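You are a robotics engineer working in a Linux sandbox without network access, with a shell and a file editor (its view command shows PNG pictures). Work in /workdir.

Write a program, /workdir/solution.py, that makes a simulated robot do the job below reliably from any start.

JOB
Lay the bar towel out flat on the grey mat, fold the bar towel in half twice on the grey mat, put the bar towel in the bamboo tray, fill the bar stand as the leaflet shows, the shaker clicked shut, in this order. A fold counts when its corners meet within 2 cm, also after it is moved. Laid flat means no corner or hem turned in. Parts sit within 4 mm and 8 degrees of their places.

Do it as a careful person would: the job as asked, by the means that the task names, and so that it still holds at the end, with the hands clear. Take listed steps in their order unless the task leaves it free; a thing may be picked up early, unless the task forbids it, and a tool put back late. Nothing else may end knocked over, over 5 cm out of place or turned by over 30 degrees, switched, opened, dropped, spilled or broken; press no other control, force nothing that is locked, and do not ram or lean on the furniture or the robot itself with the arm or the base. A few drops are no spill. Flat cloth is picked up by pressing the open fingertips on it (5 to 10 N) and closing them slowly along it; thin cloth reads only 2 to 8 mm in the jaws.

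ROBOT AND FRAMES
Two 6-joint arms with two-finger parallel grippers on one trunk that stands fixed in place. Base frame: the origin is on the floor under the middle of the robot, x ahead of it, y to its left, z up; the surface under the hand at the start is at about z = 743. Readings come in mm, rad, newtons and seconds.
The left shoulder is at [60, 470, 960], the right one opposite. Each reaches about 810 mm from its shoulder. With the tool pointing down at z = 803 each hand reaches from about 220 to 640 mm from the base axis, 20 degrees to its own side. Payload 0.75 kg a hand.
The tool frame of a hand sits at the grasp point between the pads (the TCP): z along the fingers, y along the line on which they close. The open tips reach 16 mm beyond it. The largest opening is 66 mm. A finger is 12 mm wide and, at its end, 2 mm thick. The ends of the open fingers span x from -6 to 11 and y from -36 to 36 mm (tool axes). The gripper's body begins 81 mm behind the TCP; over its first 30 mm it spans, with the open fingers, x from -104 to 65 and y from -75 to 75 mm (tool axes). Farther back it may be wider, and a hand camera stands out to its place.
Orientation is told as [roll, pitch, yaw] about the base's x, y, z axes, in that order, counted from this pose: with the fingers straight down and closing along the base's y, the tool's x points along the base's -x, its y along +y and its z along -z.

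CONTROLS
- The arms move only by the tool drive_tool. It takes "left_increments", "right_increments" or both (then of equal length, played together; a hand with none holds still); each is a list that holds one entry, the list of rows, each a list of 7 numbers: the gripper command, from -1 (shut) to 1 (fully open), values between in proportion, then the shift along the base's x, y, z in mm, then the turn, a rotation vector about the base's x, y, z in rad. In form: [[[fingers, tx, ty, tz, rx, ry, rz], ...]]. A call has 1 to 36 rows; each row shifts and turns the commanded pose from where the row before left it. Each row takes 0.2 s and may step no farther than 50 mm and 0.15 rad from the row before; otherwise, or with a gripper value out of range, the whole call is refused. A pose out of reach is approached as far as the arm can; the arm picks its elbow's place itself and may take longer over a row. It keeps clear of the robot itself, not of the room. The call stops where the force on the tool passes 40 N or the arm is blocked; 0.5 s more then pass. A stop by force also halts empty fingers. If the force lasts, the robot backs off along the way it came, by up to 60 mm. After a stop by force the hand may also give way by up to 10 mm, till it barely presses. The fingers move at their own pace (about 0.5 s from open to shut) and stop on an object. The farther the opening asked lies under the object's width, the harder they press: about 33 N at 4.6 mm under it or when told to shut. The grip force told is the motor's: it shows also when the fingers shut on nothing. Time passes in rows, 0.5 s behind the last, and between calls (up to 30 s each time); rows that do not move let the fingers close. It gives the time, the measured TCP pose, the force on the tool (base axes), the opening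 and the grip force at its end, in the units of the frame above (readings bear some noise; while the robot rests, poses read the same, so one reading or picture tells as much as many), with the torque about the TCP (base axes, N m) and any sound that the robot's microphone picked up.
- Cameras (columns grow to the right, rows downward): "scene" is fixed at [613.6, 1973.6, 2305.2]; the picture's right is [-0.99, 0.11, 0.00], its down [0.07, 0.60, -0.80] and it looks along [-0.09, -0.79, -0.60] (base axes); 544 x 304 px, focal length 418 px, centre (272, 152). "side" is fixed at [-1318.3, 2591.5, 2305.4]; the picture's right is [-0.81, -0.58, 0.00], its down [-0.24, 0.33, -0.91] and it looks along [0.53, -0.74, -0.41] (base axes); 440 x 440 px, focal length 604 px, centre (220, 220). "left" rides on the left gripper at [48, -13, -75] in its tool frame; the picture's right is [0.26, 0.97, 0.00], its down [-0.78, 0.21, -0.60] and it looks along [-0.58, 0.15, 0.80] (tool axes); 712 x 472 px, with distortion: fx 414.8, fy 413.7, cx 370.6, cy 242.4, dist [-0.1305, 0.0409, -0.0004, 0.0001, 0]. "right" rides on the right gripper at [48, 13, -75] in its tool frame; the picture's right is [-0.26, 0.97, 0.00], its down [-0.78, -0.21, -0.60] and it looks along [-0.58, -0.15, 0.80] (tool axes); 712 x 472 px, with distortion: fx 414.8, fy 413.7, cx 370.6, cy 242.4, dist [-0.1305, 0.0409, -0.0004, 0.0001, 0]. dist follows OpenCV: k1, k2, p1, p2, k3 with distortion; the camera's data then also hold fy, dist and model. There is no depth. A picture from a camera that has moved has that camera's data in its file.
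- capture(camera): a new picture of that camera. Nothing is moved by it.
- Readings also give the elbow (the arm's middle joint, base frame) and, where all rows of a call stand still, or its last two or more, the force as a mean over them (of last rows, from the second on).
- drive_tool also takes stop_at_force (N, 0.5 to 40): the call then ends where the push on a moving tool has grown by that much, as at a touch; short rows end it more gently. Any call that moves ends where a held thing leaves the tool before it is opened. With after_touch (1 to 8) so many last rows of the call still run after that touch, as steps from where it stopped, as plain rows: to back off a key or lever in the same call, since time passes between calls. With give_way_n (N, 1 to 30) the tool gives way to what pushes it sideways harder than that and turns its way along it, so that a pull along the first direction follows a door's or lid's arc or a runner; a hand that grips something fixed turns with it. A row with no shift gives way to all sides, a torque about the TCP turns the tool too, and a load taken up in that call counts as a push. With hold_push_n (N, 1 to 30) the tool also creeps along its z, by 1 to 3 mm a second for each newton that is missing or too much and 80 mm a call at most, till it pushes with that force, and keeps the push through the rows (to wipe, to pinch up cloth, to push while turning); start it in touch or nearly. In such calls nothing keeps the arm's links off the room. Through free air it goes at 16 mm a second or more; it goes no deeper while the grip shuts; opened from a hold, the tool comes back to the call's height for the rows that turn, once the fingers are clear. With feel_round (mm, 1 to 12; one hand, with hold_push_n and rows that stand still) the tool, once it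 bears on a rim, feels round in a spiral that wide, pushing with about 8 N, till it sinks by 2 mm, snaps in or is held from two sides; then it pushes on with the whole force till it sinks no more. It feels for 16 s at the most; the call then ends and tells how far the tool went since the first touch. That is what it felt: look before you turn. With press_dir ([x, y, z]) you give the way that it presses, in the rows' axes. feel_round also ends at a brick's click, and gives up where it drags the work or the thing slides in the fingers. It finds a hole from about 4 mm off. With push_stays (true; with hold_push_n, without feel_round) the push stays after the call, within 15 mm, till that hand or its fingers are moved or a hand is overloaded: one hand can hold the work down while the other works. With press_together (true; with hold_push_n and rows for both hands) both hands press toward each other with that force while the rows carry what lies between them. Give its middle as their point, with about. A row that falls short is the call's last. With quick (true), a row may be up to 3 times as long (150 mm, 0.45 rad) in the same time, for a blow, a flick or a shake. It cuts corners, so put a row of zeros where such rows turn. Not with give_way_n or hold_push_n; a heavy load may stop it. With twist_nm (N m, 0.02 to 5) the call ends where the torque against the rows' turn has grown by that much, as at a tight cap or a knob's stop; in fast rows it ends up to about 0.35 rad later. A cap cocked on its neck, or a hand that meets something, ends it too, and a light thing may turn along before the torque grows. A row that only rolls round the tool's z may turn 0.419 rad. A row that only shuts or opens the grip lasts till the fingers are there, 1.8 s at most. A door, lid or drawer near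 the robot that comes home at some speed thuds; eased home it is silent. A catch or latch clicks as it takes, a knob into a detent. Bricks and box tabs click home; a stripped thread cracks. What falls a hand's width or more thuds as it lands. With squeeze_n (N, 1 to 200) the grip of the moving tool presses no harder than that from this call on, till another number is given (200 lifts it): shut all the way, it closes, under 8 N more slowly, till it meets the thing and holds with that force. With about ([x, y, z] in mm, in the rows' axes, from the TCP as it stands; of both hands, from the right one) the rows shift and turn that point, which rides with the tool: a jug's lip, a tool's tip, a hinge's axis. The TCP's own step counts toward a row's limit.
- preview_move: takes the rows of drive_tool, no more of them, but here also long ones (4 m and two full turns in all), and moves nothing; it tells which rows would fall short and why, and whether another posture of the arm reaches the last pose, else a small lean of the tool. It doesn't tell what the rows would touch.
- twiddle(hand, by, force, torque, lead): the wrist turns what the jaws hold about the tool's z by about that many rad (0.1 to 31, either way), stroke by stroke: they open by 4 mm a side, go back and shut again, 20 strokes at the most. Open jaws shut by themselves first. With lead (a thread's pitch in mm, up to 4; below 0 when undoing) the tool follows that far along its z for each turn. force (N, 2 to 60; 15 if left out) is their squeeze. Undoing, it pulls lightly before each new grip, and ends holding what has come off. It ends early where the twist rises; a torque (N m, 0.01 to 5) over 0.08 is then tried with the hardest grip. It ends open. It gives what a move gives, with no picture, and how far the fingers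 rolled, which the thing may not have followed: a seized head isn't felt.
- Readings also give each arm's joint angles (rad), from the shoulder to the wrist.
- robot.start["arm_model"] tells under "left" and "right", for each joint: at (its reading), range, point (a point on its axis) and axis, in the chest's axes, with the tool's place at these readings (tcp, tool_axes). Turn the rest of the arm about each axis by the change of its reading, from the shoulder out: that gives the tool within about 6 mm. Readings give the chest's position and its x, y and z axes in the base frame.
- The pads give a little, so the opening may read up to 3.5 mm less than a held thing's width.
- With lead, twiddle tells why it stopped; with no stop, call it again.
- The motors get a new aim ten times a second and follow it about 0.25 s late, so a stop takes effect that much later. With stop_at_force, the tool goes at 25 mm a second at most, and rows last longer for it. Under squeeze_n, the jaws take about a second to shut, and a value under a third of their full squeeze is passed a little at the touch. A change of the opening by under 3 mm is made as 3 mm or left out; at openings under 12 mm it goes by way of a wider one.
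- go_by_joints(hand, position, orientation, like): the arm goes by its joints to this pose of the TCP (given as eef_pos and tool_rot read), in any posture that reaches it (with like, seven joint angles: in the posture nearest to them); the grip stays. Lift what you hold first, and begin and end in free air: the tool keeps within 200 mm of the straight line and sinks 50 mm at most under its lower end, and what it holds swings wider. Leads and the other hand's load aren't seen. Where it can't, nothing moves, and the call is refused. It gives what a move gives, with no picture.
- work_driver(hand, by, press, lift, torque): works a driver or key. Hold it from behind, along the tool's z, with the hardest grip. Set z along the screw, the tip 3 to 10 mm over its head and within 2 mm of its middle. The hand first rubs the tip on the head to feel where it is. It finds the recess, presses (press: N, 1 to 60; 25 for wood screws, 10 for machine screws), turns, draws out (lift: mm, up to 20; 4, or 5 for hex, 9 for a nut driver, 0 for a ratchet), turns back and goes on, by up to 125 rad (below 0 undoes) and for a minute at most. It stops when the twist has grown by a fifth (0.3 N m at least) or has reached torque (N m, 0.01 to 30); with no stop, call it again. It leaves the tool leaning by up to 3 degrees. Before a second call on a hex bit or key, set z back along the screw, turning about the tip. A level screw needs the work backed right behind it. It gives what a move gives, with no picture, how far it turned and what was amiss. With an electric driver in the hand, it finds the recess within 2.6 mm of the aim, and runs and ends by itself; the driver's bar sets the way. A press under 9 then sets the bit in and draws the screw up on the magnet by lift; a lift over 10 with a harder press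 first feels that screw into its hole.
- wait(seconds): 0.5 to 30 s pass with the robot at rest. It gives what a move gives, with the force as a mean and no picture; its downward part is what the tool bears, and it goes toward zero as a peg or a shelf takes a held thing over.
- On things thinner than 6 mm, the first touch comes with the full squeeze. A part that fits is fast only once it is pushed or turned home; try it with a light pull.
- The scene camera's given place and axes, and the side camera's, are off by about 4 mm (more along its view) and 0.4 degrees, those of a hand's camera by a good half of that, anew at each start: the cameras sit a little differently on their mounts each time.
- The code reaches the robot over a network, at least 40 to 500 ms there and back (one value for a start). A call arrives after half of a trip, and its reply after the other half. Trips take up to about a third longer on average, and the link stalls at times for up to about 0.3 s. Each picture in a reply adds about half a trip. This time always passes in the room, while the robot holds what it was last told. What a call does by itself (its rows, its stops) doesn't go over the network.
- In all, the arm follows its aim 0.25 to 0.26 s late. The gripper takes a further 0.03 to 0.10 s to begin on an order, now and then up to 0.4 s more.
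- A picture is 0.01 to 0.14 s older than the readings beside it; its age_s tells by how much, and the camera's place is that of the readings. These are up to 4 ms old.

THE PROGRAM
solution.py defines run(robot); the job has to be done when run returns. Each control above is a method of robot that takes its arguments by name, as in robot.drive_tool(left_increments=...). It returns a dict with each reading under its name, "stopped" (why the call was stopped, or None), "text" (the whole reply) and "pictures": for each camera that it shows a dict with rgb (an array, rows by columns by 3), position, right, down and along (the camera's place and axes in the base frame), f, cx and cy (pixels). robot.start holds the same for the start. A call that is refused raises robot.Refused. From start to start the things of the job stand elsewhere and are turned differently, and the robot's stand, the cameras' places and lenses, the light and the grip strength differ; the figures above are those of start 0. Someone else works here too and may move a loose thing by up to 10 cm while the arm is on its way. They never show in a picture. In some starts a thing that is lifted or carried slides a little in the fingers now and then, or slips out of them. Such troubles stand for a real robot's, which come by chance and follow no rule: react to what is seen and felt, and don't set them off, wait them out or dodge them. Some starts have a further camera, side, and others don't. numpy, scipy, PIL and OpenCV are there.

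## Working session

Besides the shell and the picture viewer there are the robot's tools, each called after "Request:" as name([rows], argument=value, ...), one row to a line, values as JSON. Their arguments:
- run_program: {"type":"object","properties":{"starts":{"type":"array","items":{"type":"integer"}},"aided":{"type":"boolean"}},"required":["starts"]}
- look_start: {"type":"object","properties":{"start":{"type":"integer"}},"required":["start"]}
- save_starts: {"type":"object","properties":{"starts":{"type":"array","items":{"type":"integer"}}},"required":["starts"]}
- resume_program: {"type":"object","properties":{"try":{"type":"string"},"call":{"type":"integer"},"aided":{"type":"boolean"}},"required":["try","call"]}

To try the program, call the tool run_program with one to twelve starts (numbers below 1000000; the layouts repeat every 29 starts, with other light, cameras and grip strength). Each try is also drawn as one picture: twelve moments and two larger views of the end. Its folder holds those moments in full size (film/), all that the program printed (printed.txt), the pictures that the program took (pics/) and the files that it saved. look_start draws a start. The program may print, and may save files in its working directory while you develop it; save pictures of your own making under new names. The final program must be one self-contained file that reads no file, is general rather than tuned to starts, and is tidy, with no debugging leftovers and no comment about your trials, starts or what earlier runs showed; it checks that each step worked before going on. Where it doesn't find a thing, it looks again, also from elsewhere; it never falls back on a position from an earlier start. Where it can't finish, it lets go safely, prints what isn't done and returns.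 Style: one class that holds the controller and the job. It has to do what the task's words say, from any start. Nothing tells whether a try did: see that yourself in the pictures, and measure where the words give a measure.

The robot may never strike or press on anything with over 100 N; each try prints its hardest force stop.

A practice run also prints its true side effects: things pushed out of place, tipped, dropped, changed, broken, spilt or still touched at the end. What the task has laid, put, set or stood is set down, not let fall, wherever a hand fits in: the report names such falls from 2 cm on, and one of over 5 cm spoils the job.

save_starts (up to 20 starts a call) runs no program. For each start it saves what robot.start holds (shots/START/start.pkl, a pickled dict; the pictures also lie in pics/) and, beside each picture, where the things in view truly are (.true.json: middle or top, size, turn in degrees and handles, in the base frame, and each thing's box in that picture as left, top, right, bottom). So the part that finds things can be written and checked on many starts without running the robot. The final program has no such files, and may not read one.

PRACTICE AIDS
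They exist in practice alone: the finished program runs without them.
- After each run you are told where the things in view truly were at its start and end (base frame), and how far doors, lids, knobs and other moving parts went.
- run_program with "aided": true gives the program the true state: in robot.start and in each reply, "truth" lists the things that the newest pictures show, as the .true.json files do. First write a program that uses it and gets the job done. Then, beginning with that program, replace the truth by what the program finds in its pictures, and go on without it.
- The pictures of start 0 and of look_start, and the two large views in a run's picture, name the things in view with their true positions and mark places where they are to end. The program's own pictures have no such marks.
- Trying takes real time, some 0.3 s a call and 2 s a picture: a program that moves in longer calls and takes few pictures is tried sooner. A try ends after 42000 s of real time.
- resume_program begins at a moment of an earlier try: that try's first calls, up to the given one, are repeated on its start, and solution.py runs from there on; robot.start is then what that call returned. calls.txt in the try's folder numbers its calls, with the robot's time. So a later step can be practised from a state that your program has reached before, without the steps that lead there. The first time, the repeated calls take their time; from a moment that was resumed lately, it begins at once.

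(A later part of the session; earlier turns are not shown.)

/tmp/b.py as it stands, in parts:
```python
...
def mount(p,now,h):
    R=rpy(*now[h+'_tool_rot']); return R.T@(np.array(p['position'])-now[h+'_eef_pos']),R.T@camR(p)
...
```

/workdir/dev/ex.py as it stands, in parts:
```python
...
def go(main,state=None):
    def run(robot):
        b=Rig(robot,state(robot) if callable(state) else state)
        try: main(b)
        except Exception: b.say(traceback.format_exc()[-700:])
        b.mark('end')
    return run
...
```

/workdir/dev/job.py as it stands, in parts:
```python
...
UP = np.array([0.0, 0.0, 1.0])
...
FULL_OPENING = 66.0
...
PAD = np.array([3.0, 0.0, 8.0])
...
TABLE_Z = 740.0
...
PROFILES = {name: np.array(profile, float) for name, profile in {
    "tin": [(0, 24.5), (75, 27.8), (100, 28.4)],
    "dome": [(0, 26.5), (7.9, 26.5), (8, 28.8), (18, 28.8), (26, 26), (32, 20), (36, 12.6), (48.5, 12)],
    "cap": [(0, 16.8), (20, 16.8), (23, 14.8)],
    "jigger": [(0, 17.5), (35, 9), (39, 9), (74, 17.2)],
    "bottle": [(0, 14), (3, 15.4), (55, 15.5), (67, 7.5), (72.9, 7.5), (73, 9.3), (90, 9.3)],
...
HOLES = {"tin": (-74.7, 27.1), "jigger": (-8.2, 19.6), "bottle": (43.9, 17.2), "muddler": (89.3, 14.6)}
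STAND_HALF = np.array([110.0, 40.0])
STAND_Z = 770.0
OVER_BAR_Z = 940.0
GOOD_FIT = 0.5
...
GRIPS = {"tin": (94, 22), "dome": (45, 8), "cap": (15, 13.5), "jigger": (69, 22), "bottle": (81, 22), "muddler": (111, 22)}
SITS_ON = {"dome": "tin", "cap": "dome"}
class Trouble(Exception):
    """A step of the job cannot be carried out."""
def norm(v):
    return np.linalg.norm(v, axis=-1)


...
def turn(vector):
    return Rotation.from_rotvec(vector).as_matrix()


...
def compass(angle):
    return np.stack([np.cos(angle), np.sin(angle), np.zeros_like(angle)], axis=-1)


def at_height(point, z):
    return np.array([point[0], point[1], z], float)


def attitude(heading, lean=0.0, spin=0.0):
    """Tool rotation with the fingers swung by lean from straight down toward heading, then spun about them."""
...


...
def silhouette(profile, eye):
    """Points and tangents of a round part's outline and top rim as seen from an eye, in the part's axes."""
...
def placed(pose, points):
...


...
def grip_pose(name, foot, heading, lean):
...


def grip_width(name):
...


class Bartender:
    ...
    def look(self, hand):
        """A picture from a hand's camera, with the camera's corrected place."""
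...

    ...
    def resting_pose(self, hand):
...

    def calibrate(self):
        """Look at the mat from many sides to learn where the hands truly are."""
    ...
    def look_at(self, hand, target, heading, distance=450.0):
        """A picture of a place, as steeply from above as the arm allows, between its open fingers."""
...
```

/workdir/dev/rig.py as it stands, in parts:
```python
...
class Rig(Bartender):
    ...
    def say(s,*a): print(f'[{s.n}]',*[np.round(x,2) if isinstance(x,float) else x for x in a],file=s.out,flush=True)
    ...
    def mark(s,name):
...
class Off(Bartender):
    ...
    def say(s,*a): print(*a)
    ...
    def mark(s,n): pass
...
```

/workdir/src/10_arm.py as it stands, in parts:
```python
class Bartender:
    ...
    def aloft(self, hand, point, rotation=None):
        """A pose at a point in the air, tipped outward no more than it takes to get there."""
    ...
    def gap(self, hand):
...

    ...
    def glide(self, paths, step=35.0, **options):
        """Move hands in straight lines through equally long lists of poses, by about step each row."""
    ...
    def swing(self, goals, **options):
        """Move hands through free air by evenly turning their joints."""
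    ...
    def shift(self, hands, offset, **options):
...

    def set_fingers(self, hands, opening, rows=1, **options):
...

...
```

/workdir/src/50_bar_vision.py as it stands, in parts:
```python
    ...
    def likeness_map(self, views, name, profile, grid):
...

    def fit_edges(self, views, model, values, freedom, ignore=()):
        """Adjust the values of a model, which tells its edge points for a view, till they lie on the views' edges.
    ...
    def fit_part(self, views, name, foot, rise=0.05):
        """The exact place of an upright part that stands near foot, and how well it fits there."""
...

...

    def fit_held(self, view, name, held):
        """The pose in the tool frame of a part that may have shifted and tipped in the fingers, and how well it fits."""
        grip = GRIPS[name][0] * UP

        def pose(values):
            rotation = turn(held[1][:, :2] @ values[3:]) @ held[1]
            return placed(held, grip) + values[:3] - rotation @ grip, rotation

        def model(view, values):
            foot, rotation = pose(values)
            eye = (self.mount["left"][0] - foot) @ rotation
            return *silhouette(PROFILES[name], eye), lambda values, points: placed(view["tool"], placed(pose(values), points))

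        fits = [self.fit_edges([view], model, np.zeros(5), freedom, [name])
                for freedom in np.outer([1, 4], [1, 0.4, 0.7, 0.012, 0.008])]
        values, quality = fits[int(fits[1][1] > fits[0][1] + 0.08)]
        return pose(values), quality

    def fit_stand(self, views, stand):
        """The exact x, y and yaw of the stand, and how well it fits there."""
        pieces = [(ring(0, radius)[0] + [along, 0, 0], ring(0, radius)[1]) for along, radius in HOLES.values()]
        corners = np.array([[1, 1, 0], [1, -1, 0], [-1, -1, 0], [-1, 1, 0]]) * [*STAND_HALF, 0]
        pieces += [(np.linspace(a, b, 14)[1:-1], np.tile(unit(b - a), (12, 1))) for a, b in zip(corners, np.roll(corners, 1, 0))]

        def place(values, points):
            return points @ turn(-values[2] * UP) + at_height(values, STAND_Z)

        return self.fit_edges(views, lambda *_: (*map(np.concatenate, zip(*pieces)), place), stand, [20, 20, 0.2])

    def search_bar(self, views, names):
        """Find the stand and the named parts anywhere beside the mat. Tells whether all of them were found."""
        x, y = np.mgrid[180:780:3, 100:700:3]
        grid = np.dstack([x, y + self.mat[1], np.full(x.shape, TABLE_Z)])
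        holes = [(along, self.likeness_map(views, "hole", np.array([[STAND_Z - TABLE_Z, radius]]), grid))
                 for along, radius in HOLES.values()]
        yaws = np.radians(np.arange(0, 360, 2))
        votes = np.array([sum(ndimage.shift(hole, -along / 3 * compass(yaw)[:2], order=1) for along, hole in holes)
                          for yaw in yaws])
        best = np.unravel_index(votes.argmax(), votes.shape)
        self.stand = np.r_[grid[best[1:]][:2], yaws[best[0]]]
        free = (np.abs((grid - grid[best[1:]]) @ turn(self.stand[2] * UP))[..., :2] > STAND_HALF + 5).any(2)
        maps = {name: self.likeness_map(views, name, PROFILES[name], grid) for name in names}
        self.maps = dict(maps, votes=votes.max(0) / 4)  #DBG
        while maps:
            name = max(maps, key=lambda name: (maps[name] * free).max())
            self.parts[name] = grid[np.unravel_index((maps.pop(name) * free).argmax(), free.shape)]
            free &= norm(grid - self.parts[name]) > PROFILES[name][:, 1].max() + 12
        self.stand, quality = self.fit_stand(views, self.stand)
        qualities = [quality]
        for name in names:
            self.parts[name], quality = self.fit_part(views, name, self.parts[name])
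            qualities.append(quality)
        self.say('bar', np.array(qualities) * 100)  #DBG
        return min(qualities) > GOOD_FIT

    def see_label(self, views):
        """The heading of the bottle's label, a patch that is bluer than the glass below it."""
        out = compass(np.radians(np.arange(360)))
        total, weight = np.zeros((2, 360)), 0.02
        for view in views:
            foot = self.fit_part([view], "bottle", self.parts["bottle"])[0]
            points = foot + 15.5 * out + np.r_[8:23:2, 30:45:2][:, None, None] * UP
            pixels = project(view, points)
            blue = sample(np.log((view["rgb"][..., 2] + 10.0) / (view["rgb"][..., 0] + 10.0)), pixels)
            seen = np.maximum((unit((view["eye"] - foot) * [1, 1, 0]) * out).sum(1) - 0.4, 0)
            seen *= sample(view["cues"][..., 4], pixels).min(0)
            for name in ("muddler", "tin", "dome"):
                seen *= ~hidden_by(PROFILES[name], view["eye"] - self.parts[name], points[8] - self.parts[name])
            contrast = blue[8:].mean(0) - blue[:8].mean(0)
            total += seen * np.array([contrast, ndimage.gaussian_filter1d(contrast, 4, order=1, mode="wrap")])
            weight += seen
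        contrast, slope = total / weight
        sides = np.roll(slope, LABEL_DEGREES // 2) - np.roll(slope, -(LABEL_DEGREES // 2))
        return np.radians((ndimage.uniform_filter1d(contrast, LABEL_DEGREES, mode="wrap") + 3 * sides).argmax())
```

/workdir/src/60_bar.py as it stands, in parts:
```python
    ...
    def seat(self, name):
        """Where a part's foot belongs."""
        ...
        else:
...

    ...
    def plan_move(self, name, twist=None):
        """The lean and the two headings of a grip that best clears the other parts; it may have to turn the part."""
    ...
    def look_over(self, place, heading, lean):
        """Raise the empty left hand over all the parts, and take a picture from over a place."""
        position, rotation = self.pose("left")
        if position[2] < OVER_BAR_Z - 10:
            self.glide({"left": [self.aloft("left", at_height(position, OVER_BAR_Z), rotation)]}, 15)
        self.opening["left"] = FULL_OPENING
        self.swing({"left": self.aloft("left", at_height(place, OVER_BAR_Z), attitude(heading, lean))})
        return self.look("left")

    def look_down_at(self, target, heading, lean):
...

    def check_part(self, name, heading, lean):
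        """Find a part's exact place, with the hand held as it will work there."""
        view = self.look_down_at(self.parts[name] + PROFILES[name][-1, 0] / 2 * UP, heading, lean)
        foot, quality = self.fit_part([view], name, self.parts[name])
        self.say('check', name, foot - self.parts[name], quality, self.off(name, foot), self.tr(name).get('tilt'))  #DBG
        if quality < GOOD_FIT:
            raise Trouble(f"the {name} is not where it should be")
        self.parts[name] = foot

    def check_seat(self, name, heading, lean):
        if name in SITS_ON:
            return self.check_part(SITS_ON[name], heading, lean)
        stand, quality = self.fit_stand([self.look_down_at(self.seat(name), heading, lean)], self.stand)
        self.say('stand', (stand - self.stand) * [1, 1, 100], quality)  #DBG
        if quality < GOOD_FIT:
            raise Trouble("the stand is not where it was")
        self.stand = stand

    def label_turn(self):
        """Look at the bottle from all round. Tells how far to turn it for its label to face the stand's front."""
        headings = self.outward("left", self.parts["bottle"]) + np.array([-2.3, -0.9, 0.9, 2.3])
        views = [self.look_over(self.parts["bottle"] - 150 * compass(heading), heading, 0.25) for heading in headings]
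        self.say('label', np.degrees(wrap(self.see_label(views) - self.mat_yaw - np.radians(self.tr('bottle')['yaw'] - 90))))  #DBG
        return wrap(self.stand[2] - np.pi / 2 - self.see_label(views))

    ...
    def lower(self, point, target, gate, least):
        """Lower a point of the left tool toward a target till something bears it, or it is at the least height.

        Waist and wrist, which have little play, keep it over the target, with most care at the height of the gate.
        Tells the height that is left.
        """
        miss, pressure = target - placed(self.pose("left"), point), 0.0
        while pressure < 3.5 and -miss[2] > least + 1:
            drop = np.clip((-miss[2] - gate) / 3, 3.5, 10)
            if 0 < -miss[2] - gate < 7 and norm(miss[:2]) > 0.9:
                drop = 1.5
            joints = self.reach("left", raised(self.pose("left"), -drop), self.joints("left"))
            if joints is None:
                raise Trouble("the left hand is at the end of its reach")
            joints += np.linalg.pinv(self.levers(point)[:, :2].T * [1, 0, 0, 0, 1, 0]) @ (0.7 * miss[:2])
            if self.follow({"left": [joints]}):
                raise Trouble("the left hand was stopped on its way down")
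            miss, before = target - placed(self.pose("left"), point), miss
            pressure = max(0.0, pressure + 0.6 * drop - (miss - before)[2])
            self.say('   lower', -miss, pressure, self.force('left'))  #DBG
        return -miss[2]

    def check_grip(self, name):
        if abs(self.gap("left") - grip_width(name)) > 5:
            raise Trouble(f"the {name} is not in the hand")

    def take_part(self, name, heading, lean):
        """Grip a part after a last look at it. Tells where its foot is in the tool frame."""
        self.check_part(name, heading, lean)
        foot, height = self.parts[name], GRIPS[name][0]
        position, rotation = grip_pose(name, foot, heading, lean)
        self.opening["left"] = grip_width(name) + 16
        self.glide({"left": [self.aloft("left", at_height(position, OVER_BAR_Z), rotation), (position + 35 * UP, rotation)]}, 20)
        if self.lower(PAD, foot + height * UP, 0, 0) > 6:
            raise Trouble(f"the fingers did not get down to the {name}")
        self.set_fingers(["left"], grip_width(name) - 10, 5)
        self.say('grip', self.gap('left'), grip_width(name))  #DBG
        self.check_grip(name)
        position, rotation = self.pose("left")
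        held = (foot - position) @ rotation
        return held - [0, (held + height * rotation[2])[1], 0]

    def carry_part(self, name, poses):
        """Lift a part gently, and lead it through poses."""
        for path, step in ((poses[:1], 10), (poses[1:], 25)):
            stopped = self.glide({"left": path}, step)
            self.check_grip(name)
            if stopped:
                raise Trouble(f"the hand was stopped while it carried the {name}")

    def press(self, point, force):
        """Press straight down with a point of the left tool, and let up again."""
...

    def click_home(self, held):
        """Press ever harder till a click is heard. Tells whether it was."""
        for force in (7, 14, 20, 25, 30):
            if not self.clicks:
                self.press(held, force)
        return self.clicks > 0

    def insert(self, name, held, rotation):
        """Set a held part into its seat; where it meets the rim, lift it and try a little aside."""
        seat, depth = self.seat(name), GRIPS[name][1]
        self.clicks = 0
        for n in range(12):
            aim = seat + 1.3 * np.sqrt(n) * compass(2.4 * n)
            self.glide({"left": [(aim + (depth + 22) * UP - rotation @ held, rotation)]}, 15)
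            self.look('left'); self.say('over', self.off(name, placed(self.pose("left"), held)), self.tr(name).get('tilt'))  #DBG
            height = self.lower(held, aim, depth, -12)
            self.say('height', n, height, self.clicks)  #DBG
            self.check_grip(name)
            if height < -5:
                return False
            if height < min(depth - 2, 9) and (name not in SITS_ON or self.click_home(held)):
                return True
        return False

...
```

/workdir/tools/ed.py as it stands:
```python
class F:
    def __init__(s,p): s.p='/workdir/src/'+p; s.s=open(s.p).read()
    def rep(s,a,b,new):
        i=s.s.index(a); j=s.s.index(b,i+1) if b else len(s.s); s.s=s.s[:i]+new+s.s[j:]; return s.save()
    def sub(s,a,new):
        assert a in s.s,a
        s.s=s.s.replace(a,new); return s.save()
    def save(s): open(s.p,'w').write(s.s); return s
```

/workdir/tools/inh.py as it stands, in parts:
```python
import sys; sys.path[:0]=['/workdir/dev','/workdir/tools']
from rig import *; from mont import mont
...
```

```bash
cd /workdir && cat > /tmp/e.py <<'EOF'
import sys; sys.path.insert(0,'/workdir/tools')
from ed import F
f=F('50_bar_vision.py')
f.rep('    def fit_held(','    def fit_stand(','''    def fit_held(self, name):
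        """Look how a part has shifted and tipped in the fingers, and note its pose in the tool frame."""
        view, grip = self.look("left"), GRIPS[name][0] * UP

        def pose(values):
            rotation = turn(self.held[1][:, :2] @ values[3:]) @ self.held[1]
            return placed(self.held, grip) + values[:3] - rotation @ grip, rotation

        def model(view, values):
            foot, rotation = pose(values)
            eye = (self.mount["left"][0] - foot) @ rotation
            return *silhouette(PROFILES[name], eye), lambda values, points: placed(view["tool"], placed(pose(values), points))

        near, far = (self.fit_edges([view], model, np.zeros(5), freedom, [name])
                     for freedom in np.outer([1, 4], [1, 0.4, 0.7, 0.01, 0.01]))
        self.say('held', near[0] * [1, 1, 1, 57, 57], near[1], far[0] * [1, 1, 1, 57, 57], far[1], self.tr(name).get('tilt'))  #DBG
        self.held = pose(far[0] if far[1] > near[1] + 0.08 else near[0])

''')
f.rep('    def search_bar(','    def see_label(','''    def search_stand(self, views, grid):
        """Find the stand by its holes and by the parts that are in them. Tells how well it fits."""
        maps = [self.likeness_map(views, name, PROFILES[name], grid + (STAND_Z - TABLE_Z - GRIPS[name][1]) * UP)
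                if name in self.seated else self.likeness_map(views, "hole", np.array([[STAND_Z - TABLE_Z, radius]]), grid)
                for name, (_, radius) in HOLES.items()]
        yaws = np.radians(np.arange(0, 360, 2))
        votes = np.array([sum(ndimage.shift(likeness, -along / 3 * compass(yaw)[:2], order=1)
                              for likeness, (along, _) in zip(maps, HOLES.values())) for yaw in yaws])
        best = np.unravel_index(votes.argmax(), votes.shape)
        self.stand = np.r_[grid[best[1:]][:2], yaws[best[0]]]
        for name in self.seated:
            self.parts[name] = self.seat(name)

    def search_bar(self, views):
        """Find the stand and the loose parts anywhere beside the mat. Tells the names of what was not found."""
        x, y = np.mgrid[150:810:3, 60:720:3]
        grid = np.dstack([x, y + self.mat[1], np.full(x.shape, TABLE_Z)])
        self.search_stand(views, grid)
        free = (np.abs((grid - at_height(self.stand, 0)) @ turn(self.stand[2] * UP))[..., :2] > STAND_HALF + 5).any(2)
        loose = [name for name in GRIPS if name not in self.seated]
        maps = {name: self.likeness_map(views, name, PROFILES[name], grid) for name in loose}
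        while maps:
            name = max(maps, key=lambda name: (maps[name] * free).max())
            self.parts[name] = grid[np.unravel_index((maps.pop(name) * free).argmax(), free.shape)]
            free &= norm(grid - self.parts[name]) > PROFILES[name][:, 1].max() + 12
        quality = {}
        self.stand, quality["stand"] = self.fit_stand(views, self.stand)
        for name in loose:
            fits = [self.fit_part(views, name, self.parts[name])]
            if name == loose[0]:
                fits.append(self.fit_part(views, name, self.seat(name), 3))
            self.parts[name], quality[name] = max(fits, key=lambda fit: fit[1])
        self.say('bar', {n: round(100 * q) for n, q in quality.items()})  #DBG
        return [name for name in quality if quality[name] < GOOD_FIT]

    def survey_bar(self):
        """Look at the bar things from several sides, and from more if need be. Tells the names of what is missing."""
        views = []
        for stations in (((380, 360, 0.9), (380, 430, -0.6), (540, 380, 0.0), (450, 330, -1.3)),
                         ((560, 540, 0.4), (300, 560, 1.4), (290, 300, -1.8), (540, 200, -0.5))):
            views += [self.look_at("left", np.array([x, self.mat[1] + y, STAND_Z]), heading, 440) for x, y, heading in stations]
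            missing = self.search_bar(views)
            if not missing:
                break
        return missing

''')
f.sub(' Tells how well it fits."""\n        maps','"""\n        maps')
F('10_arm.py').sub('''        self.clicks = 0
''','''        self.seated = []
        self.held = None
        self.clicks = 0
''')
f=F('60_bar.py')
f.rep('    def check_part(','    def label_turn(','''    def check_part(self, name, heading, lean):
        """Find a part's exact place, with the hand held as it will work there. Tells the view."""
        view = self.look_down_at(self.parts[name] + PROFILES[name][-1, 0] / 2 * UP, heading, lean)
        foot, quality = self.fit_part([view], name, self.parts[name])
        self.say('check', name, foot - self.parts[name], quality, self.off(name, foot), self.tr(name).get('tilt'))  #DBG
        if quality < GOOD_FIT:
            raise Trouble(f"the {name} is not where it should be")
        self.parts[name] = foot
        return view

    def check_stand(self, view):
        stand, quality = self.fit_stand([view], self.stand)
        self.say('stand', (stand - self.stand) * [1, 1, 100], quality)  #DBG
        if quality < GOOD_FIT:
            raise Trouble("the stand is not where it was")
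        self.stand = stand

''')
f.sub('''            drop = np.clip((-miss[2] - gate) / 3, 3.5, 10)
''','''            drop = np.clip((-miss[2] - gate) / 3, 3.5, 3.5 if pressure else 10)
''')
f.sub('pressure = max(0.0, pressure + 0.6 * drop - (miss - before)[2])','pressure = max(0.0, pressure + min(0.6 * drop - (miss - before)[2], 2.5))')
f.rep('    def check_grip(','    def carry_part(','''    def holds_part(self):
        return self.gap("left") > self.opening["left"] + 2

    def take_part(self, name, heading, lean):
        """Grip a part after a last look at it, and note its pose in the tool frame."""
        self.check_part(name, heading, lean)
        foot, height = self.parts[name], GRIPS[name][0]
        position, rotation = grip_pose(name, foot, heading, lean)
        self.opening["left"] = grip_width(name) + 16
        self.glide({"left": [self.aloft("left", at_height(position, OVER_BAR_Z), rotation), (position + 35 * UP, rotation)]}, 20)
        if self.lower(PAD, foot + height * UP, 0, 0) > 6:
            raise Trouble(f"the fingers did not get down to the {name}")
        self.set_fingers(["left"], grip_width(name) - 10, 5)
        self.say('grip', self.gap('left'), grip_width(name))  #DBG
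        if abs(self.gap("left") - grip_width(name)) > 5:
            raise Trouble(f"the fingers missed the {name}")
        position, rotation = self.pose("left")
        foot = (foot - position) @ rotation
        self.held = foot - [0, (foot + height * rotation[2])[1], 0], rotation.T

''')
f.sub('''            self.check_grip(name)
            if stopped:
                raise Trouble(f"the hand was stopped while it carried the {name}")
''','''            if self.glide({"left": path}, step) or not self.holds_part():
                raise Trouble(f"the {name} slipped or was stopped on its way")
''').sub('''            stopped = self.glide({"left": path}, step)
''','')
f.rep('    def click_home(',None,'''    def click_home(self):
        """Press ever harder till a click is heard. Tells whether it was."""
        for force in (7, 14, 20, 25, 30):
            if not self.clicks:
                self.press(self.held[0], force)
        return self.clicks > 0

    def hover(self, foot, rotation):
        """Hold a part upright with its foot at a point, and the tool turned nearly as given."""
        rotation = turn(np.cross(rotation @ self.held[1][:, 2], UP)) @ rotation
        self.glide({"left": [(foot - rotation @ self.held[0], rotation)]}, 15)

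    def set_down(self, name, place, depth, rotation):
        """Lower a held part to a place that lies at some depth under a rim. Tells the height that is left."""
        self.hover(place + (depth + 32) * UP, rotation)
        self.fit_held(name)
        self.hover(place + (depth + 20) * UP, rotation)
        return self.lower(self.held[0], place, depth, -12)

    def insert(self, name, rotation):
        """Set a held part into its seat; where it meets the rim, lift it and try a little aside."""
        depth, self.clicks = GRIPS[name][1], 0
        for n, aside in enumerate((0, 0, 1.5, 1.5, 1.5)):
            height = self.set_down(name, self.seat(name) + aside * compass(2.1 * n), depth, rotation)
            self.say('height', n, height, self.clicks)  #DBG
            if not self.holds_part():
                break
            if height < min(depth - 2, 9) and (name not in SITS_ON or self.click_home()):
                return
        raise Trouble(f"the {name} did not go into its place")

    def put_back(self, name, route):
        nearest = np.argmin([norm((pose[0] - self.pose("left")[0])[:2]) for pose in route])
        self.carry_part(name, route[nearest::-1] + route[:1])
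        self.set_down(name, self.parts[name], 0, route[0][1])

    def move_part(self, name):
        """Bring a part to its seat, and see that it is there. If it does not go in, it is put back."""
        lean, first, last = self.plan_move(name, self.label_turn() if name == "bottle" else None)
        if name in SITS_ON:
            self.check_part(SITS_ON[name], last, lean)
        else:
            self.check_stand(self.look_down_at(self.seat(name), last, lean))
        self.take_part(name, first, lean)
        self.mark('held' + name)  #DBG
        route = self.route(name, lean, first, last)
        try:
            self.carry_part(name, route)
            self.insert(name, attitude(last, lean))
        except Trouble:
            if self.holds_part():
                self.put_back(name, route)
            raise
        self.release_part()
        self.parts[name] = self.seat(name)
        if name in HOLES:
            self.check_stand(self.check_part(name, last, lean))
            if norm(self.parts[name] - self.seat(name)) > 6:
                raise Trouble(f"the {name} does not sit in its hole")
        self.seated.append(name)

    def release_part(self):
        """Open the left hand a little, and raise it over all the parts."""
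        self.set_fingers(["left"], min(self.gap("left") + 16 + 10 * (not self.holds_part()), FULL_OPENING), 4)
        position, rotation = self.pose("left")
        if position[2] < OVER_BAR_Z - 10:
            self.glide({"left": [self.aloft("left", at_height(position, OVER_BAR_Z), rotation)]}, 15)

    def fill_stand(self):
        self.swing({"right": self.resting_pose("right")})
        for _ in range(8):
            missing = self.survey_bar()
            try:
                for name in list(GRIPS)[len(self.seated):]:
                    if name in missing or "stand" in missing:
                        raise Trouble(f"the {' and the '.join(missing)} cannot be found")
                    self.move_part(name)
                return
            except Trouble as trouble:
                self.say('Trouble:', trouble, self.now['stopped'], self.pose('left')[0])  #DBG
                reason = trouble
                self.release_part()
        raise reason
''')
f.sub('''        """Raise the empty left hand over all the parts, and take a picture from over a place."""
        position, rotation = self.pose("left")
        if position[2] < OVER_BAR_Z - 10:
            self.glide({"left": [self.aloft("left", at_height(position, OVER_BAR_Z), rotation)]}, 15)
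''','''        """A picture from the empty left hand, over a place and higher than all the parts."""
''')
EOF
python3 /tmp/e.py && python3 tools/build.py && cat > solution.py <<'EOF'
import sys; sys.path.insert(0,'/workdir/dev')
from ex import *
def main(b):
    b.calibrate(); b.mark('cal'); b.fill_stand()
    b.say('DONE',(b.tr('bottle')['yaw']-b.tr('stand')['yaw']+180)%360-180)
run=go(main)
EOF
cp solution.py dev/bar2.py; python3 tools/lay.py | cut -c1-200
```

```text
0 mat [456.0, -30.0] stand(597, 416) tin(389, 514) dome(447, 260) cap(418, 361) jigger(357, 265) bottle(382, 429) muddler(327, 443) 65.0 95.0
1 mat [456.0, -30.0] stand(540, 317) tin(551, 453) dome(380, 490) cap(298, 353) jigger(271, 284) bottle(371, 284) muddler(351, 413) -4.0 106.0
2 mat [456.0, 20.0] stand(585, 359) tin(473, 456) dome(332, 303) cap(343, 389) jigger(283, 460) bottle(424, 367) muddler(399, 477) -103.0 -136.0
3 mat [456.0, -30.0] stand(557, 428) tin(366, 462) dome(438, 319) cap(544, 309) jigger(291, 447) bottle(355, 279) muddler(297, 386) -5.0 -124.0
4 mat [406.0, 20.0] stand(532, 439) tin(321, 516) dome(423, 384) cap(534, 273) jigger(304, 293) bottle(261, 349) muddler(323, 364) -79.0 -117.0
5 mat [456.0, -30.0] stand(605, 335) tin(467, 451) dome(499, 337) cap(308, 390) jigger(337, 256) bottle(395, 447) muddler(410, 381) 99.0 121.0
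6 mat [406.0, 20.0] stand(582, 407) tin(344, 326) dome(389, 539) cap(480, 283) jigger(258, 311) bottle(446, 416) muddler(310, 413) -80.0 11.0
7 mat [406.0, -30.0] stand(560, 375) tin(309, 459) dome(362, 344) cap(275, 307) jigger(305, 235) bottle(520, 221) muddler(285, 357) -62.0 57.0
8 mat [456.0, -30.0] stand(592, 238) tin(385, 305) dome(325, 478) cap(478, 338) jigger(288, 280) bottle(445, 404) muddler(355, 376) -8.0 -172.0
9 mat [456.0, -30.0] stand(623, 327) tin(477, 483) dome(427, 388) cap(484, 257) jigger(407, 300) bottle(298, 330) muddler(306, 410) -71.0 -141.0
10 mat [456.0, -30.0] stand(593, 341) tin(478, 426) dome(440, 265) cap(333, 210) jigger(294, 503) bottle(360, 346) muddler(344, 284) -101.0 105.0
11 mat [456.0, -30.0] stand(594, 351) tin(416, 327) dome(419, 497) cap(416, 228) jigger(312, 456) bottle(401, 407) muddler(285, 332) -60.0 -33.0
12 mat [406.0, 20.0] stand(589, 363) tin(474, 308) dome(389, 466) cap(304, 512) jigger(275, 578) bottle(359, 334) muddler(289, 446) -87.0 52.0
13 mat [456.0, 20.0] stand(582, 377) tin(398, 517) dome(404, 315) cap(319, 321) jigger(259, 232) bottle(332, 388) muddler(344, 451) 119.0 -63.0
14 mat [456.0, -30.0] stand(602, 329) tin(352, 472) dome(453, 393) cap(294, 359) jigger(411, 286) bottle(337, 249) muddler(358, 394) 58.0 -60.0
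15 mat [406.0, -80.0] stand(551, 321) tin(409, 382) dome(340, 218) jigger(336, 318) bottle(276, 428) muddler(407, 236) -87.0 -103.0
16 mat [456.0, -30.0] stand(570, 348) tin(422, 498) dome(305, 320) cap(438, 417) jigger(288, 229) bottle(410, 276) muddler(383, 361) -85.0 -48.0
17 mat [406.0, -30.0] stand(532, 350) tin(287, 490) dome(379, 497) cap(394, 255) jigger(262, 321) bottle(359, 367) muddler(225, 385) -72.0 -136.0
18 mat [456.0, -30.0] stand(605, 379) tin(408, 406) dome(477, 312) cap(290, 464) jigger(378, 308) bottle(387, 232) muddler(298, 314) -107.0 80.0
19 mat [456.0, -30.0] stand(569, 314) tin(406, 412) dome(424, 258) cap(333, 317) jigger(331, 254) bottle(531, 510) muddler(314, 373) 117.0 -176.0
```

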